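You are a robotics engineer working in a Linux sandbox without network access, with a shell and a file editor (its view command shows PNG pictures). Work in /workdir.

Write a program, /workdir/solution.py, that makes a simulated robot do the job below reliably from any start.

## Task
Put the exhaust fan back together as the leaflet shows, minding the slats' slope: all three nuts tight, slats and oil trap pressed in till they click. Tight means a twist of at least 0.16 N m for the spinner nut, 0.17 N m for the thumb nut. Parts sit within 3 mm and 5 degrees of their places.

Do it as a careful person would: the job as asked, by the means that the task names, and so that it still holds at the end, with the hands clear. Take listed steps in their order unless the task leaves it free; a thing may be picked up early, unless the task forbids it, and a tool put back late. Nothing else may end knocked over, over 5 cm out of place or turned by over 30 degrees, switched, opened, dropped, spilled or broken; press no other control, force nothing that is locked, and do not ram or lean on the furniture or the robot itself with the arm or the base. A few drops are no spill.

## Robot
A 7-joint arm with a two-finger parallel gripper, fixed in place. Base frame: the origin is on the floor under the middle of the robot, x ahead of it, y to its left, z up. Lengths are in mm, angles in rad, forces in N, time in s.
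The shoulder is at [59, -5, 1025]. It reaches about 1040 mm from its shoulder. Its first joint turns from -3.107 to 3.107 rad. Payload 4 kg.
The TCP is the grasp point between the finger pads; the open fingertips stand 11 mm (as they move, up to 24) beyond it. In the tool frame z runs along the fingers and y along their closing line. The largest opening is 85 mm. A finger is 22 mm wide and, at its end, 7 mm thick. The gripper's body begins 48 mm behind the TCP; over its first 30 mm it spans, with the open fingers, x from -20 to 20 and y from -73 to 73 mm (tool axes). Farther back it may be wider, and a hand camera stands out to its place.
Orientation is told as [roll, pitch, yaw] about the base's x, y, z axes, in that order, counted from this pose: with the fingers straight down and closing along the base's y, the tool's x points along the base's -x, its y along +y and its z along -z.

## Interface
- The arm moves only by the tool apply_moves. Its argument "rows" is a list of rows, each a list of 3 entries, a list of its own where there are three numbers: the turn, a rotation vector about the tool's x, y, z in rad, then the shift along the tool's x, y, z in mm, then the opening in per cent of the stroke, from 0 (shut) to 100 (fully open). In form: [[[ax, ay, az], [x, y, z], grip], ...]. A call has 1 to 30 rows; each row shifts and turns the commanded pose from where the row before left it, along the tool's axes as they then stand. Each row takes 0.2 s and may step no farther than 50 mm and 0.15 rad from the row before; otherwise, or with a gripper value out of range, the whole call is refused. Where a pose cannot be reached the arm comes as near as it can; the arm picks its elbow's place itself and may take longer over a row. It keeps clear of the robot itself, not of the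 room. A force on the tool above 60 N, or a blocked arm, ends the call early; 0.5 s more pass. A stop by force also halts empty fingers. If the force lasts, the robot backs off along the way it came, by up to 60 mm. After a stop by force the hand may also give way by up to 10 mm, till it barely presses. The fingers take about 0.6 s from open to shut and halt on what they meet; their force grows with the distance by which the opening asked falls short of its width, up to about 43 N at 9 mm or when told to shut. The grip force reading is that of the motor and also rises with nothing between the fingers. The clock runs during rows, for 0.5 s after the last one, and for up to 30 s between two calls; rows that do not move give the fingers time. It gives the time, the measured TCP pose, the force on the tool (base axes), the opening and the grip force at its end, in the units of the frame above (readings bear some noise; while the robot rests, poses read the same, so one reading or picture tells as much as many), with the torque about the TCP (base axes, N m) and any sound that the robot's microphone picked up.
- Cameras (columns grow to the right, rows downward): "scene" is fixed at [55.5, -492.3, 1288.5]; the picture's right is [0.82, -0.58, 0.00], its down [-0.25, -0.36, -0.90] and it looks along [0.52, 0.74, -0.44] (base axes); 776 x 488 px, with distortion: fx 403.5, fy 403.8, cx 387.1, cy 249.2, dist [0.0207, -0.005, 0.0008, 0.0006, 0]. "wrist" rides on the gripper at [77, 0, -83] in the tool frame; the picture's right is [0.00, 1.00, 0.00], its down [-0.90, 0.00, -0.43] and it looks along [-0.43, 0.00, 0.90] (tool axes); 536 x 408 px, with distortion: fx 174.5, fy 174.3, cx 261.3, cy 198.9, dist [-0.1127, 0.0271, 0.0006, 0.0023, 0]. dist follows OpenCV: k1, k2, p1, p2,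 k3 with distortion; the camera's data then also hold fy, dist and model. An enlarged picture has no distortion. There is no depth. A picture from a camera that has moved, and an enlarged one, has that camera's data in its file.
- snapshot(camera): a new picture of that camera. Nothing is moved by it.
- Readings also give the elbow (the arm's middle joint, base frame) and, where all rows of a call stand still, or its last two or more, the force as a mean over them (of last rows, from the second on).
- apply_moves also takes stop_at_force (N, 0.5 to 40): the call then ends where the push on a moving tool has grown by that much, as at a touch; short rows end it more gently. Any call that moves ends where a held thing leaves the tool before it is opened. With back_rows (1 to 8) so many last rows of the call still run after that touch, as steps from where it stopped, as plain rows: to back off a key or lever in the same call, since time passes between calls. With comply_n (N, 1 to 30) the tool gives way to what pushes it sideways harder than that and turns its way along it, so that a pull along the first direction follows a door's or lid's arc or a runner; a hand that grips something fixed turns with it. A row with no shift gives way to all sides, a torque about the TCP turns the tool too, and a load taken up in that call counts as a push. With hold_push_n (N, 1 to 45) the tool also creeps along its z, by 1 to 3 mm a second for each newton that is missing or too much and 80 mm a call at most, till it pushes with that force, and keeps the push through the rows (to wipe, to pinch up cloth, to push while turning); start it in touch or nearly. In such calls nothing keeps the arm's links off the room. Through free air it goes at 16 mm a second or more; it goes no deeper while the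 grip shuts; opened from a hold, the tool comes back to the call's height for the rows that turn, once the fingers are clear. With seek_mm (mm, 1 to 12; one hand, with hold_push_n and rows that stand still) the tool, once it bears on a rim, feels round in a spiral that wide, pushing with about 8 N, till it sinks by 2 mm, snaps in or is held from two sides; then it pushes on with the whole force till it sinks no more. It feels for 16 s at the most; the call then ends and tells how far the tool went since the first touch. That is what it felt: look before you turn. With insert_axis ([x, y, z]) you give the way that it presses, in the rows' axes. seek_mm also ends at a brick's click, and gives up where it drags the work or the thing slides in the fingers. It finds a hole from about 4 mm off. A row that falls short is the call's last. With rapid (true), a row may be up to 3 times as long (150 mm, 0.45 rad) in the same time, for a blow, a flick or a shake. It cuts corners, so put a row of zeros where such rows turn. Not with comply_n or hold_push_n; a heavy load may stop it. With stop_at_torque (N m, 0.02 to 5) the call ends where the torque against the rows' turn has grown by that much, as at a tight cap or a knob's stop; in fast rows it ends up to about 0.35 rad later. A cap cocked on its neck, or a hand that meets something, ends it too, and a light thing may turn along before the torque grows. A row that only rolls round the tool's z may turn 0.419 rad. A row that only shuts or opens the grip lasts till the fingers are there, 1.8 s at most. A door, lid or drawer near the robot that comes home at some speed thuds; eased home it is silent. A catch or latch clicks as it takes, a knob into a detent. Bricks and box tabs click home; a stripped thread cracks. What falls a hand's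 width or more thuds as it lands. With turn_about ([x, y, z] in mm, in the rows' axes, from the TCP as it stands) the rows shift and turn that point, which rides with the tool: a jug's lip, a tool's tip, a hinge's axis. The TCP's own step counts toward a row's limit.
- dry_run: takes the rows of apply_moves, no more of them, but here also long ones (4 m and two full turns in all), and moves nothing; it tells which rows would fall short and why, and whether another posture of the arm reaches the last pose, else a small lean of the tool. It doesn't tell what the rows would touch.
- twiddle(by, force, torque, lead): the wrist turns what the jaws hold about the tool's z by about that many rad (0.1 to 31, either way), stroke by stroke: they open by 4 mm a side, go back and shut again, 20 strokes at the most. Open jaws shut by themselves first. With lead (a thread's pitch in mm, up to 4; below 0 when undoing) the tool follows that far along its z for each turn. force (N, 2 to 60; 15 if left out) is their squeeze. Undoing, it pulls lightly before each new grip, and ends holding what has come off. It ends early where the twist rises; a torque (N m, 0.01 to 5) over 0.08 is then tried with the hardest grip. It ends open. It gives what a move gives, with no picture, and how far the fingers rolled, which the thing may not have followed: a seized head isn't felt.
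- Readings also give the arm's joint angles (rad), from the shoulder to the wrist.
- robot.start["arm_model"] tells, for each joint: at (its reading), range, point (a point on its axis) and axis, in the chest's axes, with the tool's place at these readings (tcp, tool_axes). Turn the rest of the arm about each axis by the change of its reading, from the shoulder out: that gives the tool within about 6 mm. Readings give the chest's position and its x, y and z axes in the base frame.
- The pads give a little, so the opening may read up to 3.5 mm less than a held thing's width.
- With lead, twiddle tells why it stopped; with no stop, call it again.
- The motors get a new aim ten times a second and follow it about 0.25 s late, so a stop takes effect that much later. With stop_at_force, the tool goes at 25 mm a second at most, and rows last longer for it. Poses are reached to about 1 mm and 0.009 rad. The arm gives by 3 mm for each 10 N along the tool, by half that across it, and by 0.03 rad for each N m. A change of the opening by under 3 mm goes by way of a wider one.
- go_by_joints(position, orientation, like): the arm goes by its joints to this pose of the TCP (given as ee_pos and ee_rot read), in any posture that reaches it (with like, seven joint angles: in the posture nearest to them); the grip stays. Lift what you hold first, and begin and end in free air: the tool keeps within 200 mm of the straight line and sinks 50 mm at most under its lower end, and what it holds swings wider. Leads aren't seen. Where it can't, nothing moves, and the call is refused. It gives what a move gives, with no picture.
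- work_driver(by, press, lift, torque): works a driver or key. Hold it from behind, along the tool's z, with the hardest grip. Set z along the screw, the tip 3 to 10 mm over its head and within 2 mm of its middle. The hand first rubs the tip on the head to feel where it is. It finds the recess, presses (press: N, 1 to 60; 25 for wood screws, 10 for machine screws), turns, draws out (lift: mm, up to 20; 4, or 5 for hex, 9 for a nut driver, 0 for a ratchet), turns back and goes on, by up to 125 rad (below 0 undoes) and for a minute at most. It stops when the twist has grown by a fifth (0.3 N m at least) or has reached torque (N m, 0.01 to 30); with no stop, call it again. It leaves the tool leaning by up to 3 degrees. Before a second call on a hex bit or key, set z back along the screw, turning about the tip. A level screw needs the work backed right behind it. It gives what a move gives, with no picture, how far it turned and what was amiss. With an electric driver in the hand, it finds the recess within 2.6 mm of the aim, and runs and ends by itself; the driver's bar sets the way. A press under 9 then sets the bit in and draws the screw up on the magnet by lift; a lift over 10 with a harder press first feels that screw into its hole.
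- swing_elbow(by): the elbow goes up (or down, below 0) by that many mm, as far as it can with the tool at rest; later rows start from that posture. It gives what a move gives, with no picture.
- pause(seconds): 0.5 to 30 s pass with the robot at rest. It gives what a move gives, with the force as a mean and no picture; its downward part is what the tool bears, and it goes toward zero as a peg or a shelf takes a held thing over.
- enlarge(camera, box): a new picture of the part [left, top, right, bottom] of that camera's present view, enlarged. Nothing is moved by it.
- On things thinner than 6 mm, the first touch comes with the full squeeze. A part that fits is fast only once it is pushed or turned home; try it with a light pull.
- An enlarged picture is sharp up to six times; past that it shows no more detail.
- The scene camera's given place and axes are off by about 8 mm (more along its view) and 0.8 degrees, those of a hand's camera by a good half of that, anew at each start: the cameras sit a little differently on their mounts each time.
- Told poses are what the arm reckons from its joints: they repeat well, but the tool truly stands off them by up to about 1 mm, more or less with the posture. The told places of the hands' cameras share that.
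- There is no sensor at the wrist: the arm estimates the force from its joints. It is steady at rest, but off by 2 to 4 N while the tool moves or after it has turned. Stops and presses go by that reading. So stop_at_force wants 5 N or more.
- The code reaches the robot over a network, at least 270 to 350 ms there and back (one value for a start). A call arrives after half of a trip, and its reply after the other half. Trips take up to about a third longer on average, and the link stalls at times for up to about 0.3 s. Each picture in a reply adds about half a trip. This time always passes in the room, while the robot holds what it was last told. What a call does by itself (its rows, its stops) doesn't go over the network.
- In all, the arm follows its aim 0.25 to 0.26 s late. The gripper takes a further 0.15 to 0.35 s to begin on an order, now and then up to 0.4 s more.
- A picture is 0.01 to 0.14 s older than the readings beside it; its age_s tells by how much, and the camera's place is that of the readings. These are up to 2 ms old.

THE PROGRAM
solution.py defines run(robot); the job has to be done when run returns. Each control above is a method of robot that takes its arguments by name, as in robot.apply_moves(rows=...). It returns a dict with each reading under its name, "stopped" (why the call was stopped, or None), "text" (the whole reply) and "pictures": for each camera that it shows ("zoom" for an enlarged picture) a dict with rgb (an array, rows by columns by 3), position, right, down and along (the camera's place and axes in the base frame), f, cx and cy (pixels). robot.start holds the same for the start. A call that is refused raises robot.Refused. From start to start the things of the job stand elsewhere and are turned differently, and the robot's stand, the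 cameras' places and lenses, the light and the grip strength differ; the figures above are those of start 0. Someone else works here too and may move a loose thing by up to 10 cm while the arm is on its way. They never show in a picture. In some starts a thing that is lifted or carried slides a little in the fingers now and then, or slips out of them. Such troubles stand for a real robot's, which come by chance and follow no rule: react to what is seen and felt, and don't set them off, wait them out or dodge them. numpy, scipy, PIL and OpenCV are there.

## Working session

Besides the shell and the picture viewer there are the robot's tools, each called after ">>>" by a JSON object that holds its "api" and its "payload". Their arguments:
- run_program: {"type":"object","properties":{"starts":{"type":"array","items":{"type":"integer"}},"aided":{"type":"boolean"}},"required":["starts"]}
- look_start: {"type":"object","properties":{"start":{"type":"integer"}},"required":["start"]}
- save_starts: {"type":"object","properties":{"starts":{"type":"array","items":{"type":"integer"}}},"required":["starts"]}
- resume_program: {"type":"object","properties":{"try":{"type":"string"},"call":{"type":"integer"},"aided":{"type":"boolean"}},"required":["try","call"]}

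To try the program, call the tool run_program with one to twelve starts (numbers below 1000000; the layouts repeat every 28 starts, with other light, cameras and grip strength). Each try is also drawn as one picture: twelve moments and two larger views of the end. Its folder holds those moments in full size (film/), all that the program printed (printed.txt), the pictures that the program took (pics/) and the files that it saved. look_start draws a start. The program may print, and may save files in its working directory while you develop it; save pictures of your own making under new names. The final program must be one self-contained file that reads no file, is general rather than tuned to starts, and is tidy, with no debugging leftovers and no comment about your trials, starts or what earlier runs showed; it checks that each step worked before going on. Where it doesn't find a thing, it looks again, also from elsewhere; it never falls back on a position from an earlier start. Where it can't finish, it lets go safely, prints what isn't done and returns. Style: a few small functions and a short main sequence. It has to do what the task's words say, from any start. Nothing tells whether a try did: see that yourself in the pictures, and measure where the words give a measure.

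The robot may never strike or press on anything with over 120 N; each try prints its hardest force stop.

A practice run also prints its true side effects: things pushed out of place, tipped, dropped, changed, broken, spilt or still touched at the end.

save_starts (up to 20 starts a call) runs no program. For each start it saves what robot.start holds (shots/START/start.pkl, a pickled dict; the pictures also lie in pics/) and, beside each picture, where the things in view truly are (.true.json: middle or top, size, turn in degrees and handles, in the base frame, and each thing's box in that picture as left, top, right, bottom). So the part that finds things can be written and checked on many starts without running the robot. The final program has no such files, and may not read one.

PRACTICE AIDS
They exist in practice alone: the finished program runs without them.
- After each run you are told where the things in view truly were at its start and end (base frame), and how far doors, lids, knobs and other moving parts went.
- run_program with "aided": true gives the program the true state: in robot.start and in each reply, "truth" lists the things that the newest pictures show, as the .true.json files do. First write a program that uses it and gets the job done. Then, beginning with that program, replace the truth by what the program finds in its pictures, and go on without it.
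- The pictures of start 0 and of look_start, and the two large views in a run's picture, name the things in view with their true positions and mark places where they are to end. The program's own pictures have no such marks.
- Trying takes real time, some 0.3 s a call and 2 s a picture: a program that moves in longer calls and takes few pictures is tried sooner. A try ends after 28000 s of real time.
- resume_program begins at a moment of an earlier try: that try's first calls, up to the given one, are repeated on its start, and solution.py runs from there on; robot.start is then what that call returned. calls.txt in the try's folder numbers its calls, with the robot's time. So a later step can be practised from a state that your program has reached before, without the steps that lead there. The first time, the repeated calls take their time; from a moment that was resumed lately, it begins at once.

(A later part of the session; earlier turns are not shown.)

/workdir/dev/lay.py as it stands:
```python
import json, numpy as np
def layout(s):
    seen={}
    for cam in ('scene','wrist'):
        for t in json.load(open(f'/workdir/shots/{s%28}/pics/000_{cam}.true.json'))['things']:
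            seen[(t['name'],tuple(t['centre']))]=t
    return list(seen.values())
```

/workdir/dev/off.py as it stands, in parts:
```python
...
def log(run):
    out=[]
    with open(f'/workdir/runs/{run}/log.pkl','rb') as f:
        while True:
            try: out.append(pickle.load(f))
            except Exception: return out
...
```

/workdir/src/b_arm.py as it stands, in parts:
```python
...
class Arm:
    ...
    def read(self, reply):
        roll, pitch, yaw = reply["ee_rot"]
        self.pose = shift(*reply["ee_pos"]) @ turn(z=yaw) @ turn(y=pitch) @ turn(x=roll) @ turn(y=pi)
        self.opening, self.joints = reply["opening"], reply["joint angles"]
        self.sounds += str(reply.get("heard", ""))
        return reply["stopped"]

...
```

```bash
cd /workdir && cat src/g_job.py
```

```text
# ---------------------------------------------------------------- finding things

CARRY = 200.0


class Bench:
    """What is known of the work: the housing's pose, the loose and the fitted parts, the grip on the part in the
    hand with that part's shape and former pose, and places that have been cleared (pose, half width)."""

    def __init__(self, robot):
        self.arm = Arm(robot)
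        self.eye = Eye(self.arm)
        self.fan = self.held = self.source = None
        self.loose, self.fitted, self.clearings, self.surveys = {}, [], [], 0

    @property
    def table(self):
        return self.fan[2, 3]

    def assembly(self):
        return [(HOUSING, self.fan)] + [(shape, self.fan @ seat) for shape, seat in self.fitted]

    def free_seats(self, step):
        return [seat for seat in step.seats if all(seat is not taken for _, taken in self.fitted)]

    def obstacles(self):
        return self.assembly() + [(shape, pose) for shape, found in self.loose.items()
                                  for score, pose in found if score > 0.55]

    def travel(self, tool):
        self.arm.travel(tool, self.table + CARRY)

    def views(self, point, height, half, slants=((0, 0),), yaw=0.0, screens=()):
        """Pictures of the point, one from each slant."""
        views = []
        for tool in self.eye.vantages(point, height, slants, yaw):
            self.arm.travel(tool, tool[2, 3] if self.fan is None else self.table + CARRY - 30)
            views.append(self.eye.look(point, half, screens))
        return views


def find_housing(bench):
    """Finds the housing, and calibrates the hand camera's mount and colours on it."""
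    bench.arm.untwist(SHOULDER[2] + 80)
    for ahead in (0.15, 0.7, -0.4, 1.2, -0.9):
        point = apply(shift(*SHOULDER) @ turn(z=ahead), [590, 0, -285])
        rough = [pair for view in bench.views(point, 480, 300) for pair in sightings(HOUSING, view, point[2])]
        for _, pose in distinct(HOUSING, rough, count=1):
            views = [view for yaw, ahead, left in ((-1.5, 0.45, 0), (0, 0, 0.5), (1.5, 0.45, 0)) for view in
                     bench.views(apply(pose, [0, 0, FLANGE]), 240, 145, [(ahead, left), (-ahead, -left)], yaw)]
            for reaches in ((16, 12, 8, 6, 4, 3), (3, 2, 1, 0.5, 0.5)):
                pose = best([refine(HOUSING, pose @ turn(z=k * pi / 2), views, [9, 9, 9, 0, 0, 0.1], reaches[:2])
                             for k in range(4)])[1]
                score, pose = refine(HOUSING, pose, views, [9, 9, 9, 0, 0, 0.1], reaches, [5, 5, 5, 0.02, 0.02, 0.02])
            if score > 0.75:
                white = np.median([view.colours(view.pixels(apply(pose, HOUSING.core))[None]) for view in views],
                                  axis=(0, 1, 2))
                bench.fan, bench.eye.white = pose, white / white[1]
                return
            bench.eye.mount = bench.eye.told
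    raise Trouble("the housing is not to be seen")


def survey(bench):
    """Looks over the table round the housing, each time from other places, and notes where parts seem to lie."""
    middle = shift(*place(bench.fan)) @ turn(z=bearing(place(bench.fan)))
    forward, left = ((0, 0), (50, 110), (-50, -110))[bench.surveys % 3]
    bench.surveys += 1
    views = [view for x, side in ((100, -1), (-160, 1)) for y in range(-440, 441, 220)
             for view in bench.views(apply(middle, [x + forward, side * y + left, 0]), 420, 205)]
    fan = block(105, 105, 0, FLANGE + 40 * (len(bench.fitted) > 4)).at(bench.fan)
    for step in STEPS:
        shape, count = step.shape, len(bench.free_seats(step))
        found = [(score, pose) for view in views if count for score, pose in sightings(shape, view, bench.table)
                 if not fan.hides(apply(pose, [shape.middle]), place(view.camera))[0]]
        bench.loose[shape] = distinct(shape, found, count + 2, distance=25)


def inspect(bench, shape, rough):
    """Looks closely, from both sides, where a part was sighted; gives its pose, or None, and the views."""
    point = apply(rough, shape.middle)
    across = 0.0 if shape.rounded or shape is FRAME else np.arctan2(rough[1, 0], rough[0, 0]) - bearing(point)
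    slant = apply(turn(z=across), [0.2, 0.45, 0] if shape is TRAP else [0, 0.35, 0])[:2]
    views = bench.views(point, 270, shape.field + 15, [slant, -slant], screens=bench.assembly())
    found = identify(shape, views, bench.table) if views else []
    found.sort(key=lambda pair: norm(apply(pair[1], shape.middle) - point))
    if not found:
        return None, views
    unseen = [(score, pose) for score, pose in bench.loose[shape]
              if all(norm(apply(pose, shape.middle) - apply(other, shape.middle)) > 25 for _, other in found)]
    bench.loose[shape] = found[1:] + unseen
    pose = found[0][1]
    return raised(pose, max(0.0, bench.table - apply(pose, shape.hull)[:, 2].min())), views


def locate(bench, shape):
    """The pose of a loose part of this shape, upright ones first, and the views that show it."""
    for again in (True, True, True, False):
        while bench.loose.get(shape):
            bench.loose[shape].sort(key=lambda pair: pair[0] + 0.2 * pair[1][2, 2])
            pose, views = inspect(bench, shape, bench.loose[shape].pop()[1])
            if pose is not None and shape.rounded and pose[2, 2] < 0.999:
                pose = pose @ turn(z=np.arctan2(pose[2, 1], pose[2, 0]))
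            if pose is not None:
                return pose, views
        if again:
            survey(bench)
    raise Lost(f"no {shape.name} is to be seen")


def track(bench, shape, views=(), reaches=(3, 2, 1, 0.5, 0.5)):
    """Measures the fan's pose anew by the edges of the housing, its pocket or the frame."""
    offset = shift(z=FLANGE + 0.4) if shape is FRAME else np.eye(4)
    screens = [pair for pair in bench.assembly()[1:] if pair[0] is not shape]
    if bench.held:
        screens.append((bench.source[0], bench.arm.pose @ inv(bench.held.tool)))
    y, half, spread = (POCKET_Y, 45, [2, 2, 0.1, 0, 0, 0.002]) if shape is POCKET else (0, 130, [3, 3, 0.1, 0, 0, 0.03])
    views = views or [bench.eye.look(apply(bench.fan, [0, y, FLANGE]), half, screens)]
    score, pose = refine(shape, bench.fan @ offset, views, spread, reaches[shape is POCKET:])
    if score < 0.4:
        raise Trouble("the housing is not where it was")
    bench.fan = pose @ inv(offset)


def height_on(bench, step, seat, views):
    """How high over its seat the views show a part, or None if there is none."""
    score, pose = best([refine(step.shape, raised(bench.fan @ seat, rise), views, [0.3, 0.3, 2, 0.01, 0.01, 0.003])
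                        for rise in np.arange(0, step.depth + 3, 3)])
    return pose[2, 3] - (bench.fan @ seat)[2, 3] if score > 0.4 else None


# ---------------------------------------------------------------- handling

def arrival(bench, shape, grip, pose, depth=20.0, slack=0.0):
    """The pose, turned if the part is round, at which this grip can lower it from that depth above; or None.
    The hand may have to let go that slack short of it."""
    poses = [pose @ turn(z=yaw) for yaw in (YAWS if shape.rounded else [0])]
    for pose in sorted(poses, key=lambda pose: abs(spin(pose @ grip.tool))):
        tool = pose @ grip.tool
        if (tool[2, 2] < -0.55 and reachable(tool) and reachable(raised(tool, depth + 10))
                and clearance(raised(tool, slack), grip.width + 5, bench.obstacles(), bench.table) > -0.5):
            return pose
    return None


def fitting_grip(bench, step, seats, pose, views=()):
    """A grip that takes the part from this pose right into one of the seats, and that seat; or None."""
    grips = free_grips(step.shape, pose, views, bench.obstacles(), bench.table)
    for seat in sorted(seats, key=lambda seat: -norm(place(bench.fan @ seat) - SHOULDER)):
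        for grip in grips[:40]:
            if grip.width > 5 and arrival(bench, step.shape, grip, bench.fan @ seat, step.depth, step.slack) is not None:
                return grip, seat
    return None


def resting_places(bench, shape):
    """Upright poses for the part inside the cleared places, those at an easy reach first."""
    poses = []
    for clearing, half in bench.clearings:
        options = [shift(x * half, y * half) @ turn(z=yaw) for x in (-0.5, 0, 0.5) for y in (-0.5, 0, 0.5)
                   for yaw in YAWS[:1 if shape.rounded else None:3]]
        poses += [clearing @ option for option in options if abs(apply(option, shape.hull)[:, :2]).max() < half]
    return sorted(poses, key=lambda pose: abs(norm((place(pose) - SHOULDER)[:2]) - 560))


def turning_grip(bench, step, seats, pose, views):
    """A grip with which the part can be stood up where a fitting grip can be taken, and that pose."""
    grips = free_grips(step.shape, pose, views, bench.obstacles(), bench.table)
    for grip in grips[:20]:
        for rest in resting_places(bench, step.shape):
            rest = arrival(bench, step.shape, grip, rest)
            if rest is not None and fitting_grip(bench, step, seats, rest):
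                return grip, rest
    raise Trouble(f"the {step.shape.name} can't be gripped where it lies")


def look_in_hand(bench, shape, pose):
    """A picture of the held part, with the tool frame for its base."""
    view = bench.eye.look(apply(bench.arm.pose @ pose, shape.middle), 0.85 * shape.field)
    view.tool = np.eye(4)
    return [view]


def mind_slip(bench, shape):
    """Looks how the part sits in the fingers now, and allows for how it has slid."""
    if bench.arm.opening < bench.held.width - 5:
        bench.held = None
        raise Trouble(f"the {shape.name} has slipped out of the fingers")
    pose, roll = inv(bench.held.tool), 0.01 * (not shape.rounded)
    views = look_in_hand(bench, shape, pose)
    score, kept = refine(shape, pose, views, [0.5, 1, 0.03, roll, 0.002, roll], (1, 0.5, 0.3))
    spread = [3, 0.5, 3, roll, 0.1 * (shape is not SPINNER), roll]
    slid = [refine(shape, raised(kept, by), views, spread, (4, 3, 2, 1, 0.5, 0.3)) for by in (0, 3, 6)]
    score, pose = best([(score + 0.08, kept), *slid])
    if score < 0.3:
        raise Trouble(f"the {shape.name} sits askew in the fingers")
    bench.held = bench.held._replace(tool=inv(pose))


def pick(bench, shape, pose, views, grip):
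    arm = bench.arm
    arm.width = grip.width + grip.spare
    bench.travel(pose @ grip.tool @ shift(z=-40))
    view = bench.eye.look(apply(pose, shape.middle), shape.field, bench.assembly())
    if len(view.visible(shape, pose)) > 20 and refine(shape, pose, [view], [1, 1, 1, 0, 0, 0.01])[0] < 0.4:
        raise Trouble(f"the {shape.name} is no longer where it was")
    pose = refine(shape, pose, [*views, view], [1, 1, 1, 0, 0, 0.01 * (not shape.rounded)])[1]
    tool = pose @ grip.tool
    blocked = arm.feel(tool @ shift(z=-12), 20, step=5)
    if shape is WASHER and not blocked:
        arm.feel(tool @ shift(z=10), 8, step=1.5)
        sunk = place(inv(tool) @ arm.pose)[2] + fingertip(arm.opening) - fingertip(grip.width)
        arm.follow([tool @ shift(z=sunk - 0.2)])
    elif not blocked:
        arm.feel(tool, 15)
    if place(inv(tool) @ arm.pose)[2] < -2.5:
        raise Trouble(f"the fingers don't get down round the {shape.name}")
    arm.jaws(0)
    if not max(0.3, grip.width - 4) < arm.opening < grip.width + 3:
        raise Trouble(f"the fingers missed the {shape.name}")
    views, roll = look_in_hand(bench, shape, inv(arm.pose) @ pose), 0.03 * (not shape.rounded)
    held = refine(shape, inv(arm.pose) @ pose, views, [0.5, 1, 0.05, roll, 0.003, roll], (2, 1, 0.5, 0.3))[1]
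    bench.held, bench.source = grip._replace(tool=inv(held)), (shape, pose)
    if pose[2, 2] > 0.999 and shape in (ROTOR, FRAME):
        bench.clearings.append((pose, 100 if shape is FRAME else 45))
    arm.move(raised(arm.pose, 30), step=8)


def release(bench, back=40):
    """Opens the fingers and draws them back."""
    bench.arm.jaws(min(STROKE, bench.arm.opening + (bench.held.spare if bench.held else 8)))
    bench.held = None
    bench.arm.move(bench.arm.pose @ shift(z=-back), step=10)


def put_down(bench, pose):
    tool = pose @ bench.held.tool
    bench.travel(raised(tool, 15))
    bench.arm.feel(raised(tool, -1.5), 10)
    release(bench)


def fetch(bench, step, seats):
    """Picks a part up so that it can go into one of the seats; gives that seat."""
    for _ in range(3):
        pose, views = locate(bench, step.shape)
        choice = fitting_grip(bench, step, seats, pose, views)
        grip, goal = choice or turning_grip(bench, step, seats, pose, views)
        pick(bench, step.shape, pose, views, grip)
        if choice:
            return goal
        put_down(bench, goal)
    raise Trouble(f"the {step.shape.name} won't stand up")


def line_up(bench, step, seat):
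    """Brings the held part just over its seat, by sight; gives the tool's pose for the seated part."""
    def seated():
        pose = arrival(bench, step.shape, bench.held, bench.fan @ seat, step.depth - 6, step.slack + 2)
        if pose is None:
            raise Trouble(f"the {step.shape.name} can't be fitted as it is held")
        return pose @ bench.held.tool

    bench.travel(raised(seated(), step.depth + 14))
    mind_slip(bench, step.shape)
    track(bench, step.landmark)
    tool = seated()
    bench.arm.move(raised(tool, step.depth + 3), step=4, within=0.45)
    return tool


def insert(bench, step, seat):
    """Lowers the held part into its seat, feeling for the way in if it meets a rim."""
    arm = bench.arm
    for _ in range(3):
        tool = line_up(bench, step, seat)
        short = next((rise for rise in range(step.slack) if clearance(
            raised(tool, rise), bench.held.width + 8, bench.assembly(), bench.table) > 1.5), step.slack) + step.thread
        entered = max(step.depth - 3, short + 1.2)
        arm.sounds = ""
        arm.feel(raised(tool, max(step.depth - 8, short - 3)), 10, step=1.5)
        if arm.pose[2, 3] - tool[2, 3] > entered:
            arm.follow([], rest=5, hold_push_n=8, seek_mm=3, insert_axis=(-arm.pose[2, :3]).tolist())
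            tool = raised(arm.pose, tool[2, 3] - arm.pose[2, 3])
        if short < arm.pose[2, 3] - tool[2, 3] < entered:
            arm.feel(raised(tool, short - 3), 15)
        if arm.pose[2, 3] - tool[2, 3] < short + 1.5:
            return
        arm.move(raised(tool, step.depth + 10), step=5)
    raise Trouble(f"the {step.shape.name} doesn't go in")


# ---------------------------------------------------------------- fastening

TIGHT, PITCH = 0.22, 1.1


def swing(nut, grip):
    """How far to either side the tool can go round the nut's axis with this grip."""
    return next((yaw for yaw in np.arange(0, 2.4, 0.1) if not all(
        reachable(raised(nut, 8) @ turn(z=side * (yaw + 0.1)) @ grip.tool) for side in (-1, 1))), 2.4)


def orbit(arm, nut, grip, end, **options):
    """Takes the tool round the nut's axis to that yaw, rising and sinking with the thread; tells whether it was
    stopped. Only a pure roll may go in long rows, so an upright tool comes back onto its path in the last one."""
    start = lean_and_yaw(inv(nut) @ arm.pose @ inv(grip.tool))[1]
    upright = grip.tool[2, 2] < -0.999
    yaws = np.linspace(start, end, int(abs(end - start) / (0.3 if upright else 0.1)) + 2)[1:]
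    poses = [nut @ shift(z=yaw * PITCH / (2 * pi)) @ turn(z=yaw) @ grip.tool for yaw in yaws]
    if upright:
        poses = [arm.pose @ turn(z=start - yaw) for yaw in yaws] + poses[-1:]
    return bool(arm.follow(poses, rest=1, **options))


def screw(bench, step, seat):
    """Screws a nut down stroke by stroke, till it bears a twist of TIGHT. Once it is snug the strokes are short."""
    arm, centre = bench.arm, place(bench.fan @ seat)
    nut = shift(*centre) @ turn(z=bearing(centre))
    grip = max(GRIPS[step.shape][::len(YAWS)], key=lambda grip: swing(nut, grip) - 0.3 * grip.cost)
    limit = max(swing(nut, grip), 0.3)
    if bench.held:
        orbit(arm, arm.pose @ inv(bench.held.tool), bench.held, -min(limit, 1.2), stop_at_torque=0.4)
        release(bench, 0)
    arm.width = grip.width + 8
    arm.move(nut @ grip.tool, step=10)
    snug = False
    for _ in range(int(5 * step.thread / limit) + 12):
        yaw = lean_and_yaw(inv(nut) @ arm.pose @ inv(grip.tool))[1]
        if not snug or yaw < 0.1 - limit:
            orbit(arm, nut, grip, yaw := limit)
        arm.jaws(0)
        stopped = orbit(arm, nut, grip, yaw - 0.09 if snug else -limit, stop_at_torque=0.55 if snug else 0.28)
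        twist = arm.twist()
        arm.jaws(grip.width + 8)
        twist -= arm.twist()
        if twist > TIGHT:
            return release(bench)
        snug = stopped or abs(twist) > 0.09
    raise Trouble(f"the {step.shape.name} doesn't get tight")


def press(bench, step, seat):
    """Presses on the part with shut fingers till it clicks, unless it has clicked already."""
    arm = bench.arm
    if bench.held:
        release(bench)
    if "snap" in arm.sounds:
        return
    top = raised(bench.fan @ seat, 2 * step.shape.middle[2])
    tools = [shift(*place(top)) @ pinch(0, (8 * bool(lean), 0, 11 * np.sin(lean)), bearing(place(top)), lean).tool
             for lean in np.arange(0, 0.75, 0.1)]
    tool = next((tool for tool in tools if reachable(raised(tool, 20))), tools[-1])
    arm.jaws(0)
    arm.move(raised(tool, 25))
    for depth in (3, 7, 11):
        arm.feel(raised(tool, -depth), 35)
        if "snap" in arm.sounds:
            break
    arm.move(raised(tool, 30), step=10)


def check(bench, step, seat):
    """Looks whether the part sits in its place."""
    track(bench, FRAME if step.shape is FRAME else step.landmark)
    view = bench.eye.look(apply(bench.fan @ seat, step.shape.middle), step.shape.field, bench.assembly()[:1])
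    height = height_on(bench, step, seat, [view])
    if height is None or height > 2:
        raise Trouble(f"the {step.shape.name} is not seen in its place")


# ---------------------------------------------------------------- the job

# A part goes down by depth from where it first meets the fan. It may be let go slack short of its seat;
# a nut goes the last of the way on its thread.
Step = namedtuple("Step", "shape seats depth slack thread landmark fasten")
STEPS = [Step(SPACER, [shift(z=33.7)], 50, 25, 0, HOUSING, None),
         Step(ROTOR, [shift(z=43.7)], 40, 0, 0, HOUSING, None),
         Step(WASHER, [shift(z=69.7)], 14, 5, 0, HOUSING, None),
         Step(SPINNER, [shift(z=73.7)], 10, 0, 8, HOUSING, screw),
         Step(FRAME, [shift(z=84.4)], 27, 0, 0, HOUSING, None),
         Step(THUMB_NUT, [shift(*stud, 100.3) for stud in STUDS], 11, 0, 6.5, FRAME, screw),
         Step(SLAT, [shift(0, y, 92.4) for y in SLOTS], 8, 0, 0, FRAME, press),
         Step(TRAP, [shift(0, POCKET_Y, 49.3)], 35, 22, 0, POCKET, press)]


def free_hand(bench):
    """Lays a part that is still held back where it came from, and draws the hand back."""
    if bench.held and bench.arm.opening > 1:
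        put_down(bench, bench.source[1])
    else:
        release(bench)


def has_arrived(bench, step, seat):
    """Looks the fan over from above; tells whether a part is in the seat, or on its way down into it."""
    views = bench.views(apply(bench.fan, [0, 0, FLANGE]), 240, 145, [(0, 0.3), (0, -0.3)])
    for landmark in (FRAME, HOUSING):
        with suppress(Trouble):
            track(bench, landmark, views, (12, 8, 6, 4, 3, 2, 1, 0.5))
    views = bench.views(apply(bench.fan @ seat, step.shape.middle), 220, step.shape.field + 10,
                        [(0, -0.4), (0, 0.4)], screens=bench.assembly()[:1])
    return height_on(bench, step, seat, views) is not None


def install(bench, step):
    """Fits a part into one of the step's free seats, and tries again after a trouble."""
    seat = None
    for _ in range(6):
        try:
            bench.arm.untwist(SHOULDER[2] + 80)
            if seat is None or not has_arrived(bench, step, seat):
                seat = fetch(bench, step, bench.free_seats(step))
                insert(bench, step, seat)
            if step.fasten:
                step.fasten(bench, step, seat)
            elif bench.held:
                release(bench)
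            check(bench, step, seat)
            return bench.fitted.append((step.shape, seat))
        except Trouble as trouble:
            print(f"Trouble: {trouble}.")
            with suppress(Trouble):
                free_hand(bench)
    raise Trouble(f"the {step.shape.name} could not be fitted")


def run(robot):
    bench = Bench(robot)
    try:
        find_housing(bench)
        for step in STEPS:
            while bench.free_seats(step):
                install(bench, step)
        print("The fan is together.")
    except (Trouble, Lost, robot.Refused) as trouble:
        undone = ", ".join(f"{len(bench.free_seats(step))} {step.shape.name}" for step in STEPS if bench.free_seats(step))
        print(f"Stopped: {trouble}. Not fitted: {undone}.")
    with suppress(Trouble, robot.Refused):
        if bench.held:
            free_hand(bench)
        bench.arm.move(raised(bench.arm.pose, 100))
```

```bash
cd /workdir && cat dev/mk.py dev/trace.py dev/tr.sh dev/off.py dev/ov.py dev/t_plan.py
```

```text
"mk.py [limit=N] [run:call ...]  -> solution.py with tracing;  mk.py final -> plain"
import sys,glob,pickle,base64,re
src=''.join(open(f).read() for f in sorted(glob.glob('/workdir/src/[a-z]_*.py')))
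src=re.sub(r'\n{4,}','\n\n\n',src)
if sys.argv[1:]!=['final']:
    states=[];limit=0
    for a in sys.argv[1:]:
        if a.startswith('limit='): limit=int(a[6:]); continue
        run,call=a.split(':'); st=pickle.load(open(f'/workdir/runs/{run}/state{call}.pkl','rb')); st['eye']['lens']={k:v for k,v in st['eye']['lens'].items() if k!='rgb'}
        f=open(f'/workdir/runs/{run}/log.pkl','rb')
        for i in range(int(call)+1):
            r=pickle.load(f)[2]
            if 'ee_pos' in r: st['pos']=r['ee_pos']; last=i
        print(run,'resume at call',last)
        states.append(base64.b64encode(pickle.dumps(st)).decode())
    src+=open('/workdir/dev/trace.py').read()+f'_STATES={states!r}\n_LIMIT={limit}\n'
open('/workdir/solution.py','w').write(src); compile(src,'s','exec')


# ---- dev tracing
import pickle, time, traceback
np.set_printoptions(precision=2, suppress=True, linewidth=200)
_STD = {'text','t','ee_pos','ee_rot','wrist_force','torque','opening','finger_force','joint angles','elbow','chest position','chest axes','truth','pictures','mean force'}
class _T: depth=0; stack=[]; rec=None; out=None; fits=None; bench=None
def _say(*a):
    print(f'{_T.rec.n:4d} {_T.rec.t:6.1f}', '  '*len(_T.stack)+' '.join(str(x) for x in a), file=_T.out, flush=True)
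class _Rec:
    def __init__(s, robot):
        s.r = robot; s.start = robot.start; s.Refused = robot.Refused; s.f = open('log.pkl', 'wb'); s.n = 0; s.t=0; s.truth=[]
        pickle.dump(('start', {}, robot.start), s.f)
    def __getattr__(s, name):
        def call(**kw):
            r = getattr(s.r, name)(**kw); s.n += 1; s.t=r.get('t',s.t)
            pickle.dump((name, kw, r), s.f); s.f.flush()
            if name=='enlarge': s.truth=r.get('truth',[])
            else:
                ex=[l[:150] for l in r['text'].split('\n') if l.split(':')[0] not in _STD and not l.startswith('joints allow')]
                _say('.',name[:5],len(kw.get('rows',[])),{k[-6:]:np.round(v,2).tolist() for k,v in kw.items() if k not in('rows','insert_axis')} or '',r.get('ee_pos'),'F',r.get('mean force') or r.get('wrist_force'),'Tz',r.get('torque',[0,0,0])[2],'op',r.get('opening'),ex or '')
            return r
        return call
def _fmt(x):
    if isinstance(x,Grip): return f'Grip(w{x.width:.0f} lean{np.arccos(-x.tool[2,2].clip(-1,1)):.2f})'
    if isinstance(x,Step): return x.shape.name
    if isinstance(x,Shape): return x.name
    if isinstance(x,np.ndarray) and x.shape==(4,4):
        l,y=lean_and_yaw(x if x[2,2]>-0.3 else x@DOWN); return f'<{x[0,3]:.2f} {x[1,3]:.2f} {x[2,3]:.2f} y{np.degrees(y):.1f} l{np.degrees(norm(l)):.1f}>'
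    if isinstance(x,(list,tuple)): return '['+' '.join(_fmt(v) for v in x[:7])+']'
    if isinstance(x,View): return f'v{x.n}'
    if isinstance(x,Bench): return ''
    if isinstance(x,(float,np.floating)): return f'{x:.2f}'
    return str(x)
def _wrap(name, args=True):
    f=globals()[name]
    def g(*a,**k):
        if a and isinstance(a[0],Bench): _T.bench=a[0]
        if args: _say('>',name,*[_fmt(x) for x in a if not isinstance(x,list)])
        if name=='install': _save()
        _T.stack.append(name); c=time.process_time()
        try: r=f(*a,**k)
        except Trouble as e:
            _T.stack.pop()
            if not getattr(e,'said',0): _say('!!',name,e); e.said=1
            raise
        _T.stack.pop(); c=time.process_time()-c
        if r is not None or c>3: _say('<',name,_fmt(r),f'cpu{c:.0f}' if c>3 else '')
        if name in('check','identify','line_up'):
            sh=a[0] if name=='identify' else a[1].shape
            _say('  truth',[(t['centre'],t['yaw'],t['tilt']) for t in _T.rec.truth if sh.name in t['name'] or name!='identify' and 'housing' in t['name']])
        if name=='survey':
            for sh,v in a[0].loose.items(): _say('  loose',sh.name,_fmt(v))
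        return r
    globals()[name]=g
def _save():
    b=_T.bench; idx=lambda sh,seat:[(i,j) for i,st in enumerate(STEPS) for j,x in enumerate(st.seats) if x is seat][0]
    pickle.dump(dict(fan=b.fan,loose={k.name:v for k,v in b.loose.items()},fitted=[idx(*p) for p in b.fitted],clearings=b.clearings,surveys=b.surveys,
        eye={k:v for k,v in vars(b.eye).items() if k!='arm'},width=b.arm.width),open(f'state{_T.rec.n}.pkl','wb'))
_vi=View.__init__
def _vinit(s,*a,**k): _vi(s,*a,**k); s.n=_T.rec.n
View.__init__=_vinit
_refine=refine
def refine(shape,guess,views,*a,**k):
    r=_refine(shape,guess,views,*a,**k)
    pickle.dump((_T.rec.n,tuple(_T.stack),shape.name,guess,r,[(v.n,v.tool) for v in views],views[0].eye.mount),_T.fits); _T.fits.flush()
    if _T.stack[-1] not in('identify','height_on','find_housing') or len(a)>2:
        d=difference(r[1],guess); _say('~',shape.name,_fmt(views),f'{r[0]:.2f}',d[:3],np.degrees(d[3:]))
    return r
for _n in 'find_housing survey inspect locate track pick release put_down fetch line_up insert screw press check install free_hand has_arrived mind_slip'.split():
    if _n in globals(): _wrap(_n)
for _n in 'identify fitting_grip turning_grip height_on'.split():
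    if _n in globals(): _wrap(_n,False)
_run=run
def run(robot):
    _T.out=open('trace.txt','w'); _T.fits=open('fits.pkl','wb'); _T.rec=_Rec(robot); t0=time.time()
    if _STATES and robot.start['t']>0:
        import base64
        st=min((pickle.loads(base64.b64decode(x)) for x in _STATES),key=lambda x:norm(np.array(x['pos'])-robot.start['ee_pos']))
        _T.rec.start=dict(robot.start,pictures={'wrist':st['eye']['lens']})
        def resume(b):
            vars(b.eye).update(st['eye']); b.fan=st['fan']; b.clearings=st['clearings']; b.surveys=st['surveys']; b.arm.width=st['width']
            b.loose={s.shape:st['loose'][s.shape.name] for s in STEPS if s.shape.name in st['loose']}; b.fitted=[(STEPS[i].shape,STEPS[i].seats[j]) for i,j in st['fitted']]
            b.eye.lens['rgb']=np.zeros((408,536,3))
        globals()['find_housing']=resume
    if _LIMIT:
        inst=install; n=[0]
        def limited(b,step):
            n[0]+=1
            if n[0]>_LIMIT: raise Trouble('dev limit')
            inst(b,step)
        globals()['install']=limited
    try: _run(_T.rec)
    except Exception: print(traceback.format_exc()[-700:])
    print(f'sim {_T.rec.t:.0f} real {time.time()-t0:.0f} cpu {time.process_time():.0f} calls {_T.rec.n}')
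#!/bin/sh
# tr.sh run from to [width]
awk -v a=$2 -v b=$3 '$1>=a && $1<=b' /workdir/runs/$1/trace.txt | grep -v "pause\|> locate\|< locate\|< inspect\|> fetch\|< fetch\|> track\|> mind_slip\|> line_up" | sed -E 's/^ *([0-9]+) +([0-9]+)\.[0-9] +/\1 /; s/\. apply/./; s/  +/ /g; s/; the commanded pose.*//; s/the force on the tool changed by as much as was asked/FORCE/; s/the torque grew by the amount asked( for)?/TORQUE/; s/[,'"'"']//g; s/stopped in row/stop/' | cut -c1-${4:-150}
import os
os.environ['OMP_NUM_THREADS']=os.environ['OPENBLAS_NUM_THREADS']='1'
import glob,pickle,sys,os,time
for f in sorted(glob.glob('/workdir/src/[a-z]_*.py')): exec(compile(open(f).read(),f,'exec'))
from scipy.optimize import least_squares
np.set_printoptions(precision=2,suppress=True,linewidth=200)
class E0: pass
WH={}
KIND={'shaft spacer':SPACER,'fibre washer':WASHER,'fan rotor':ROTOR,'spinner nut':SPINNER,'thumb nut':THUMB_NUT,'louvre slat':SLAT,'oil trap':TRAP,'louvre frame':FRAME}
def kept(path):
    pic,told,mount,op=pickle.load(open(path+'.pkl','rb')); e=E0(); e.told=told; e.mount=mount
    c=os.path.dirname(path)+'/cal.pkl'
    e.white=np.array([1,1,.92])
    if os.path.exists(c):
        H,_,e.mount=pickle.load(open(c,'rb'))
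        if c not in WH:
            p2=pickle.load(open(os.path.dirname(path)+'/cal2.pkl','rb'))[0]; v=View(e,p2,camera_pose(p2)@inv(told),op); W=np.median(v.colours(v.pixels(apply(H,HOUSING.core))[None])[0],0); WH[c]=W/W[1]
        e.white=WH[c]
    return View(e,pic,camera_pose(pic)@inv(told),op)
def draw(view,items,label='',gain=1.0):
    im=np.ascontiguousarray(np.clip(view.image[:,:,::-1]*gain,0,255).astype(np.uint8))
    for k,(shape,pose) in enumerate(items):
        E=shape.seen_from(pose,place(view.camera)); E=E[view.shows(E[:,0])]
        for u in view.pixels(E[:,0]): cv2.circle(im,tuple((u*16).astype(int)),10,[(0,255,0),(0,0,255),(255,255,0),(255,0,255)][k%4],-1,cv2.LINE_AA,4)
    im=cv2.copyMakeBorder(im,0,max(0,410-im.shape[0]),0,max(0,538-im.shape[1]),0)[:410,:538].copy()
    cv2.putText(im,label,(3,16),0,0.55,(0,255,255),1,cv2.LINE_AA)
    return im
def sheet(ims,out='/workdir/view/a.png',cols=3,scale=1.0):
    ims=list(ims)
    while len(ims)%cols: ims.append(0*ims[0])
    m=np.vstack([np.hstack(ims[i:i+cols]) for i in range(0,len(ims),cols)])
    cv2.imwrite(out,cv2.resize(m,None,fx=scale,fy=scale,interpolation=cv2.INTER_AREA))
def log(run):
    out=[]
    with open(f'/workdir/runs/{run}/log.pkl','rb') as f:
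        while True:
            try: out.append(pickle.load(f))
            except Exception: return out
exec(open('/workdir/dev/lay.py').read())
S15=(0,3,5,6,10,12,19,22,23,24,25,27)
def tpose(t): return shift(*t['centre'][:2],t['foot_top_z'][0])@turn(z=np.radians(t['yaw']))
def closeups(s,name=None,run='015'):
    D=f'/workdir/runs/{run}_start{s}/'
    for i,t in enumerate(pickle.load(open(D+'things.pkl','rb'))):
        fs=sorted(glob.glob(D+f'p{i}_?.pkl'))
        if fs and (name is None or name in t['name']): yield t,[kept(f[:-4]) for f in fs]
def survey15(s,run='015'): return [kept(f[:-4]) for f in sorted(glob.glob(f'/workdir/runs/{run}_start{s}/sv?.pkl'))]
def crop(v,sh,P,label,size=190):
    im=draw(v,[]); c=v.pixels(apply(P,sh.middle)); r=max(30,sh.radius*1.3*v.focal/norm(place(P)-place(v.camera))); k=size/2/r
    M=np.array([[k,0,size/2-k*c[0]],[0,k,size/2-k*c[1]]]); im=cv2.warpAffine(im,M,(size,size))
    for u in v.pixels(sh.seen_from(P,place(v.camera))[:,0]): cv2.circle(im,tuple(((M@[*u,1])*16).astype(int)),8,(0,255,0),-1,cv2.LINE_AA,4)
    cv2.putText(im,label,(3,14),0,0.45,(0,255,255),1,cv2.LINE_AA); return im
SH={s.name:s for s in (HOUSING,POCKET,SPACER,ROTOR,WASHER,SPINNER,FRAME,THUMB_NUT,SLAT,TRAP)}
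def rpose(r):
    roll,pitch,yaw=r['ee_rot']; return shift(*r['ee_pos'])@turn(z=yaw)@turn(y=pitch)@turn(x=roll)@turn(y=pi)
def fits(run):
    out=[]
    with open(f'/workdir/runs/{run}/fits.pkl','rb') as f:
        while True:
            try: out.append(pickle.load(f))
            except Exception: return out
class Run:
    def __init__(s,run):
        s.name=run; s.L=log(run); s.F=fits(run); s.eye=E0()
        f=sorted(glob.glob(f'/workdir/runs/{run}/state*.pkl'),key=lambda f:int(f.split('state')[-1][:-4]))
        s.states={int(x.split('state')[-1][:-4]):pickle.load(open(x,'rb')) for x in f}
        if f: vars(s.eye).update(next(iter(s.states.values()))['eye'])
        else: s.eye.told=s.eye.mount=inv(rpose(s.L[0][2]))@camera_pose(s.L[0][2]['pictures']['wrist']); s.eye.white=np.array([1,1,.92])
    def reply(s,n): return next(s.L[k][2] for k in range(n,-1,-1) if 'ee_pos' in s.L[k][2])
    def view(s,n,screens=(),k=1):
        p=s.L[n][2]['pictures']['zoom']
        if k!=1: p=dict(p,rgb=cv2.resize(p['rgb'],None,fx=k,fy=k,interpolation=cv2.INTER_AREA),f=p['f']*k,cx=(p['cx']+.5)*k-.5,cy=(p['cy']+.5)*k-.5)
        return View(s.eye,p,rpose(s.reply(n)),s.reply(n)['opening'],screens)
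    def truth(s,n,name=''): return [t for t in s.L[n][2].get('truth',[]) if name in t['name']]
    def state(s,n): return s.states[max(k for k in s.states if k<=n)]
    def overlay(s,n,which=None,gain=1.0):
        v=s.view(n); c=[f for f in s.F if any(k==n for k,_ in f[5])]
        if not c or which=='none': return draw(v,[],f'{s.name} {n}',gain)
        f=max(c,key=lambda f:f[4][0]) if which is None else c[which]; v.tool=dict(f[5])[n]
        return draw(v,[(SH[f[2]],f[4][1])],f'{s.name} {n} {f[1][-1]} {f[4][0]:.2f}',gain)
"ov.py run n[:k] n ... [run n ...] [c=cols] [s=scale] [g=gain]"
exec(open('/workdir/dev/off.py').read())
ims=[];o=dict(c=3,s=1,g=1)
for a in sys.argv[1:]:
    if '=' in a: o[a[0]]=float(a[2:])
for a in sys.argv[1:]:
    if '=' in a: continue
    if 'start' in a: R=Run(a); continue
    n,_,k=a.partition(':'); ims.append(R.overlay(int(n),None if k=='' else 'none' if k=='n' else int(k),o['g']))
sheet(ims,cols=min(len(ims),int(o['c'])),scale=o['s'])
exec(open('/workdir/dev/off.py').read())
import json
def fake(s):
    L=layout(s); b=Bench.__new__(Bench); b.loose={}; b.fitted=[]; b.clearings=[]; b.held=None
    h=[t for t in L if t['name']=='fan housing'][0]
    b.fan=shift(*h['centre'][:2],740)@turn(z=np.radians(h['yaw']))@shift(y=14.5)
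    for t in L:
        if t['name'] in KIND:
            P=tpose(t); P[2,3]=max(P[2,3],740)
            b.loose.setdefault(KIND[t['name']],[]).append((0.8,P))
    return b
for s in map(int,sys.argv[1:]):
    b=fake(s); out=[]
    for step in STEPS:
        while b.free_seats(step):
            t0=time.process_time()
            if not b.loose.get(step.shape): out.append(step.shape.name[:4]+' unseen'); b.fitted.append((step.shape,b.free_seats(step)[0])); continue
            P=b.loose[step.shape].pop()[1]
            c=fitting_grip(b,step,b.free_seats(step),P)
            if step.shape in (ROTOR,FRAME): b.clearings.append((P,100 if step.shape is FRAME else 45))
            if c is None:
                try: turning_grip(b,step,b.free_seats(step),P,[]); r='TURN'
                except Trouble: r='FAIL'
                out.append(f'{step.shape.name[:4]} {r} n{len(free_grips(step.shape,P,[],b.obstacles(),740))} {time.process_time()-t0:.0f}s'); b.fitted.append((step.shape,b.free_seats(step)[0]))
            else:
                g,seat=c; dt=time.process_time()-t0
                out.append(f'{step.shape.name[:4]} {np.arccos(-g.tool[2,2]):.1f}'+(f'/{g.width:.0f}' if not step.shape.rounded else '')+(f' {dt:.0f}s' if dt>3 else '')); b.fitted.append((step.shape,seat))
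    print(s,' | '.join(out),flush=True)
```

View /workdir/start0/pics/000_scene.png

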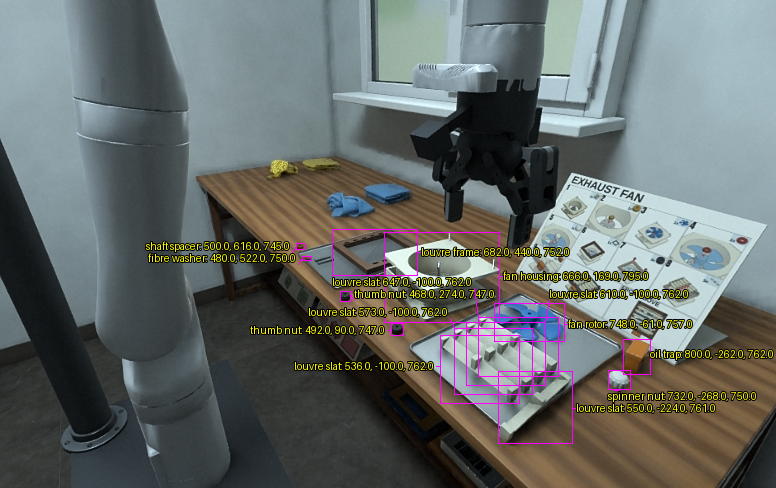

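```bash
cd /workdir && ls runs | tr '\n' ' '; echo; cat dev/strokes.py; for s in 9 15 1 4 11 18; do echo == $s; cat runs/017_start$s/printed.txt | tail -12; ls runs/017_start$s/state*; done
```

```text
003_start6 004_start0 005_start0 006_start0 007_start0 008_start0 009_start24 010_start24 011_start24 012_start24 013_start24 014_start22 014_start24 014_start5 014_start7 015_start0 015_start10 015_start12 015_start19 015_start22 015_start23 015_start24 015_start25 015_start27 015_start3 015_start5 015_start6 016_start15 016_start8 016_start9 017_start1 017_start11 017_start15 017_start18 017_start4 017_start9 
"one line a stroke"
exec(open('/workdir/dev/off.py').read())
R=Run(sys.argv[1]); a,b=map(int,sys.argv[2:4])
for n in range(a,min(b,len(R.L)-6)):
    name,kw,r=R.L[n]
    if 'stop_at_torque' in kw:
        p=R.reply(n-1); A,B=rpose(p),rpose(r); tw=[R.L[k][2]['torque'][2] for k in range(n+1,n+6) if R.L[k][0]=='pause']
        print(n,f"yaw {spin(A):.2f}>{spin(B):.2f}",'S' if r['stopped'] else '-',f"tw {np.mean(tw[:2])-np.mean(tw[2:]):+.2f}" if len(tw)==4 else '','op',p['opening'],r['opening'],place(B).round(1),'F',np.array(r['wrist_force']).round(0),r.get('heard',''))
== 9
Trouble: the spinner nut doesn't get tight.
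Trouble: the thumb nut doesn't get tight.
Trouble: the thumb nut is not seen in its place.
Trouble: the thumb nut is not seen in its place.
Trouble: the thumb nut doesn't get tight.
Trouble: the thumb nut is not seen in its place.
Trouble: the thumb nut is not seen in its place.
Trouble: the arm was held up: stopped in row 18: the held thing left the tool; the commanded pose is now the measured one.
Trouble: the thumb nut is not seen in its place.
Trouble: the thumb nut is not seen in its place.
Stopped: the thumb nut could not be fitted. Not fitted: 1 thumb nut, 5 slat, 1 oil trap.
sim 2855 real 5805 cpu 39 calls 1487
runs/017_start9/state101.pkl
runs/017_start9/state15.pkl
runs/017_start9/state392.pkl
runs/017_start9/state414.pkl
runs/017_start9/state57.pkl
runs/017_start9/state79.pkl
runs/017_start9/state889.pkl
== 15
Trouble: the spacer is no longer where it was.
Trouble: the spinner nut doesn't get tight.
Stopped: no spinner nut is to be seen. Not fitted: 1 spinner nut, 1 frame, 2 thumb nut, 5 slat, 1 oil trap.
sim 1165 real 2010 cpu 93 calls 499
runs/017_start15/state115.pkl
runs/017_start15/state137.pkl
runs/017_start15/state14.pkl
runs/017_start15/state94.pkl
== 1
Trouble: the thumb nut can't be fitted as it is held.
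Trouble: the thumb nut can't be fitted as it is held.
Trouble: the thumb nut can't be fitted as it is held.
Trouble: the thumb nut can't be fitted as it is held.
Trouble: the thumb nut can't be fitted as it is held.
Trouble: the thumb nut can't be fitted as it is held.
Stopped: the thumb nut could not be fitted. Not fitted: 2 thumb nut, 5 slat, 1 oil trap.
sim 977 real 1689 cpu 44 calls 466
runs/017_start1/state101.pkl
runs/017_start1/state15.pkl
runs/017_start1/state238.pkl
runs/017_start1/state261.pkl
runs/017_start1/state58.pkl
runs/017_start1/state79.pkl
== 4
Trouble: the spinner nut doesn't go in.
Trouble: the housing is not where it was.
Trouble: the spinner nut is no longer where it was.
Trouble: the housing is not where it was.
Trouble: the housing is not where it was.
Trouble: the housing is not where it was.
Stopped: the spinner nut could not be fitted. Not fitted: 1 spinner nut, 1 frame, 2 thumb nut, 5 slat, 1 oil trap.
sim 950 real 1433 cpu 113 calls 408
runs/017_start4/state103.pkl
runs/017_start4/state15.pkl
runs/017_start4/state58.pkl
runs/017_start4/state79.pkl
== 11
Trouble: the arm was held up: stopped in row 14: the held thing left the tool; the commanded pose is now the measured one.
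Trouble: the frame doesn't go in.
Trouble: the thumb nut is not seen in its place.
Trouble: the thumb nut is not seen in its place.
Trouble: the thumb nut is not seen in its place.
Trouble: the thumb nut is not seen in its place.
Trouble: the housing is not where it was.
Trouble: the thumb nut is not seen in its place.
Stopped: the thumb nut could not be fitted. Not fitted: 2 thumb nut, 5 slat, 1 oil trap.
sim 1717 real 3333 cpu 82 calls 851
runs/017_start11/state14.pkl
runs/017_start11/state146.pkl
runs/017_start11/state331.pkl
runs/017_start11/state421.pkl
runs/017_start11/state56.pkl
runs/017_start11/state79.pkl
== 18
Trouble: the thumb nut is not seen in its place.
Trouble: the arm was held up: stopped in row 2: the held thing left the tool; the commanded pose is now the measured one.
Trouble: the thumb nut is not seen in its place.
Trouble: the arm was held up: stopped in row 3: the held thing left the tool; the commanded pose is now the measured one.
Trouble: the arm was held up: stopped in row 3: the held thing left the tool; the commanded pose is now the measured one.
Trouble: the arm was held up: stopped in row 3: the held thing left the tool; the commanded pose is now the measured one.
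Stopped: the thumb nut could not be fitted. Not fitted: 1 thumb nut, 5 slat, 1 oil trap.
sim 1774 real 4004 cpu 28 calls 859
runs/017_start18/state105.pkl
runs/017_start18/state15.pkl
runs/017_start18/state319.pkl
runs/017_start18/state342.pkl
runs/017_start18/state58.pkl
runs/017_start18/state616.pkl
runs/017_start18/state81.pkl
```

```bash
cd /workdir && grep -c twiddle runs/*/calls.txt | grep -v ":0"; cat > /tmp/tw.py <<'E'
exec(open('/workdir/dev/off.py').read())
for run in sorted(os.listdir('/workdir/runs')):
    if not os.path.exists(f'/workdir/runs/{run}/log.pkl') or 'twiddle' not in open(f'/workdir/runs/{run}/calls.txt').read(): continue
    L=log(run); t=0
    for n,(name,kw,r) in enumerate(L):
        if name=='twiddle':
            print(run,n,kw,f"dt {r['t']-t:.0f}",r['ee_pos'],[l[:260] for l in r['text'].split('\n') if l.split(':')[0] not in ('t','ee_pos','ee_rot','wrist_force','torque','opening','finger_force','joint angles','elbow','chest position','chest axes')])
        t=r.get('t',t)
E
python3 /tmp/tw.py
```

```text
runs/011_start24/calls.txt:3
runs/012_start24/calls.txt:3
runs/013_start24/calls.txt:4
```

```bash
cd /workdir && python3 dev/strokes.py 017_start1 101 238; echo; python3 dev/strokes.py 017_start18 105 319
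```

```text
122 yaw -0.10>-1.30 -  op 30.0 29.6 [694.7 -30.  851.8] F [-9.  3. 12.] 
129 yaw 2.40>-2.40 - tw +0.08 op 31.6 31.2 [696.9 -32.5 840.6] F [-1.  1. -1.] 
137 yaw 2.40>-2.41 - tw +0.02 op 30.8 29.6 [695.5 -33.7 841.1] F [-6. -1.  2.] 
145 yaw 2.41>-2.41 - tw -0.01 op 29.6 29.6 [699.4 -31.9 840.7] F [ 3.  1. -1.] 
153 yaw 2.40>-2.40 - tw -0.02 op 30.0 29.6 [697.  -34.  841.3] F [-0. -1.  0.] 
161 yaw 2.40>-2.40 - tw -0.01 op 30.4 29.6 [696.7 -33.8 841.1] F [-5. -1.  1.] 
169 yaw 2.40>-2.40 - tw -0.04 op 30.4 29.6 [697.7 -33.2 840.7] F [-0.  5. -0.] 
177 yaw 2.40>-2.40 - tw -0.13 op 29.6 29.6 [697.5 -33.1 841.4] F [ 0.  3. -1.] 
185 yaw 2.40>2.31 - tw -0.03 op 29.6 29.6 [696.7 -33.  843.3] F [-0.  3.  4.] 
193 yaw 2.40>-0.75 S tw -0.15 op 29.6 29.6 [696.3 -32.3 839.6] F [ 1. -2.  0.] 
200 yaw -0.74>-0.82 - tw +0.04 op 29.6 29.6 [696.5 -32.2 839.6] F [-1.  4. -3.] 
208 yaw 2.39>2.15 S tw +0.09 op 30.4 30.0 [697.4 -33.8 841.6] F [ 0. -1.  0.] 
215 yaw 2.15>2.14 S tw +0.18 op 29.6 30.0 [697.2 -33.5 841.7] F [-1. -1. -1.] 
222 yaw 2.14>2.11 S tw +0.18 op 30.0 30.4 [697.  -33.3 841.5] F [ 1. -0. -0.] 
229 yaw 2.11>2.09 S tw +0.27 op 30.4 30.4 [696.8 -33.  841.5] F [ 0. -1. -1.] 

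123 yaw -0.01>-1.21 -  op 29.7 29.7 [679.5 128.1 848.4] F [-6. -2. 12.] 
129 yaw 2.40>0.05 S tw -0.07 op 32.1 32.1 [679.1 126.8 840.5] F [-2.  0.  4.] 
136 yaw 0.05>-0.04 - tw -0.01 op 32.1 32.1 [679.1 126.9 840.6] F [-3.  1.  0.] 
144 yaw 2.40>-0.90 S tw +0.00 op 31.5 31.5 [679.9 127.2 840.5] F [-1.  0.  1.] 
151 yaw -0.89>-0.98 - tw -0.01 op 31.5 31.5 [679.9 127.2 840.6] F [-4.  1. -1.] 
159 yaw 2.40>-0.48 S tw -0.09 op 29.7 29.7 [678.9 127.4 840.2] F [-0. -2.  1.] 
166 yaw -0.48>-0.57 - tw -0.08 op 29.7 29.7 [678.9 127.4 840.3] F [-2.  2.  1.] 
174 yaw 2.40>-2.40 - tw +0.10 op 31.2 30.9 [680.1 127.5 840.3] F [-4.  2.  1.] 
182 yaw 2.40>2.31 - tw -0.01 op 30.0 30.0 [680.1 126.6 841.4] F [-4.  0.  0.] 
190 yaw 2.40>0.16 S tw -0.01 op 30.0 29.7 [678.8 126.8 840.5] F [-2. -2.  2.] 
197 yaw 0.16>0.08 - tw -0.04 op 29.7 29.7 [678.9 126.9 840.5] F [-2.  1.  1.] 
205 yaw 2.40>-2.40 - tw +0.01 op 29.7 29.7 [682.4 129.3 840.2] F [2. 2. 1.] 
213 yaw 2.40>-2.40 - tw +0.09 op 30.0 29.7 [679.3 125.2 840.9] F [-2.  3.  4.] 
221 yaw 2.40>0.82 S tw +0.04 op 30.3 30.0 [679.8 125.7 840. ] F [-1.  1.  1.] 
228 yaw 0.82>0.73 - tw +0.07 op 29.7 29.7 [679.8 125.8 840.1] F [-3. -1.  0.] 
236 yaw 2.40>1.02 S tw +0.04 op 30.9 30.0 [680.3 126.8 840.7] F [-1.  0.  3.] 
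243 yaw 1.02>0.93 - tw -0.01 op 30.0 30.0 [680.3 126.9 840.7] F [-2.  1. -0.] 
251 yaw 2.40>-0.06 S tw -0.01 op 30.0 29.7 [680.3 126.3 840.7] F [-2. -0.  2.] 
258 yaw -0.06>-0.16 - tw -0.07 op 29.7 29.7 [680.2 126.4 840.7] F [-3. -2.  0.] 
266 yaw 2.40>1.05 S tw -0.07 op 31.2 31.2 [680.  125.5 841.6] F [-0. -1.  4.] 
273 yaw 1.06>0.97 - tw -0.12 op 31.2 31.2 [680.  125.6 841.7] F [-2. -1.  2.] 
280 yaw 0.97>0.88 - tw -0.01 op 31.2 31.2 [680.4 126.5 840.9] F [-4. -2.  0.] 
288 yaw 2.40>-1.33 S tw -0.12 op 30.9 29.7 [680.  126.9 840.2] F [-3. -2.  2.] 
295 yaw -1.32>-1.40 - tw +0.05 op 29.7 29.7 [680.1 126.9 840.3] F [-4.  1.  1.] 
303 yaw 2.40>2.26 S tw +0.07 op 30.9 30.3 [679.6 126.8 841.3] F [-3.  1.  0.] 
310 yaw 2.26>2.19 - tw +0.27 op 30.3 31.2 [680.1 126.6 841.5] F [0. 1. 2.] 
```

```bash
cd /workdir && for r in 011 012 013; do echo == $r; grep twiddle runs/${r}_start24/calls.txt | cut -c1-200; grep -i -B1 -A3 "twid\|rolled" runs/${r}_start24/printed.txt | cut -c1-420 | head -30; done
```

```text
== 011
77 239.7 s twiddle
79 312.4 s twiddle
81 350.7 s twiddle
tw 239.7 [584.3, 130.7, 845.3] [0.0, 0.012, 0.011] F [ 6.38 -2.97 -0.01] T [0.24, 0.78, -0.17] op 45.0 0.0 ['fingers rolled: 17.802', 'strokes: 6']
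[([584.0, 131.0, 829.0], -66.0, 0)]
tw 312.4 [584.1, 130.8, 842.5] [0.007, -0.01, 0.005] F [ 8.13 -3.52  0.09] T [0.38, 0.99, -0.13] op 45.0 0.1 ['fingers rolled: 15.708', 'strokes: 6']
[([584.0, 131.0, 826.0], 113.0, 0)]
tw 350.7 [583.7, 130.6, 842.4] [-0.011, 0.005, 2.916] F [-0.85 -2.01  0.96] T [0.11, -0.16, 0.04] op 44.3 0.0 ['fingers rolled: 4.276', 'strokes: 4']
[([584.0, 131.0, 825.0], -141.0, 0)]
[([584.0, 131.0, 825.0], -141.0, 0)] [([569.0, 131.0, 795.0], -90.0, 0)] [([585.0, 131.0, 797.0], -73.0, 0)]
frame down 361.0 [589.5, 298.2, 768.6] [-0.002, 0.005, -3.142] F [-0.32 -0.95  1.67] T [0.07, 0.03, -0.07] op 43.7 0.0 []
== 012
77 239.7 s twiddle
79 312.4 s twiddle
81 350.7 s twiddle
== 013
77 239.7 s twiddle
79 312.4 s twiddle
81 350.7 s twiddle
113 470.8 s twiddle
[([397.0, 147.0, 747.0], 148.0, 0), ([363.0, 544.0, 747.0], 68.0, 0)]
tw 470.8 [677.6, 39.5, 871.1] [0.005, -0.003, 2.546] F [ 0.99 -0.48 -0.6 ] T [0.1, 0.22, 0.05] op 12.7 0.0 ['fingers rolled: 7.243', 'strokes: 6', 'stopped: it turns too hard, or the strokes slip, at about 0.15 N m']
[([397.0, 147.0, 747.0], 148.0, 0), ([363.0, 544.0, 747.0], 68.0, 0)] [([570.0, 131.0, 795.0], -90.0, 0)]
n2 down 485.5 [369.8, 535.7, 768.2] [0.002, 0.45, -0.878] F [ 5.77 -1.45 -0.29] T [0.24, 0.63, 0.22] op 41.2 0.0 []
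n2 grip 487.4 [369.8, 535.7, 768.3] [-0.009, 0.451, -0.881] F [ 6.71 -1.92  0.23] T [0.25, 0.8, 0.19] op 23.9 38.4 []
```

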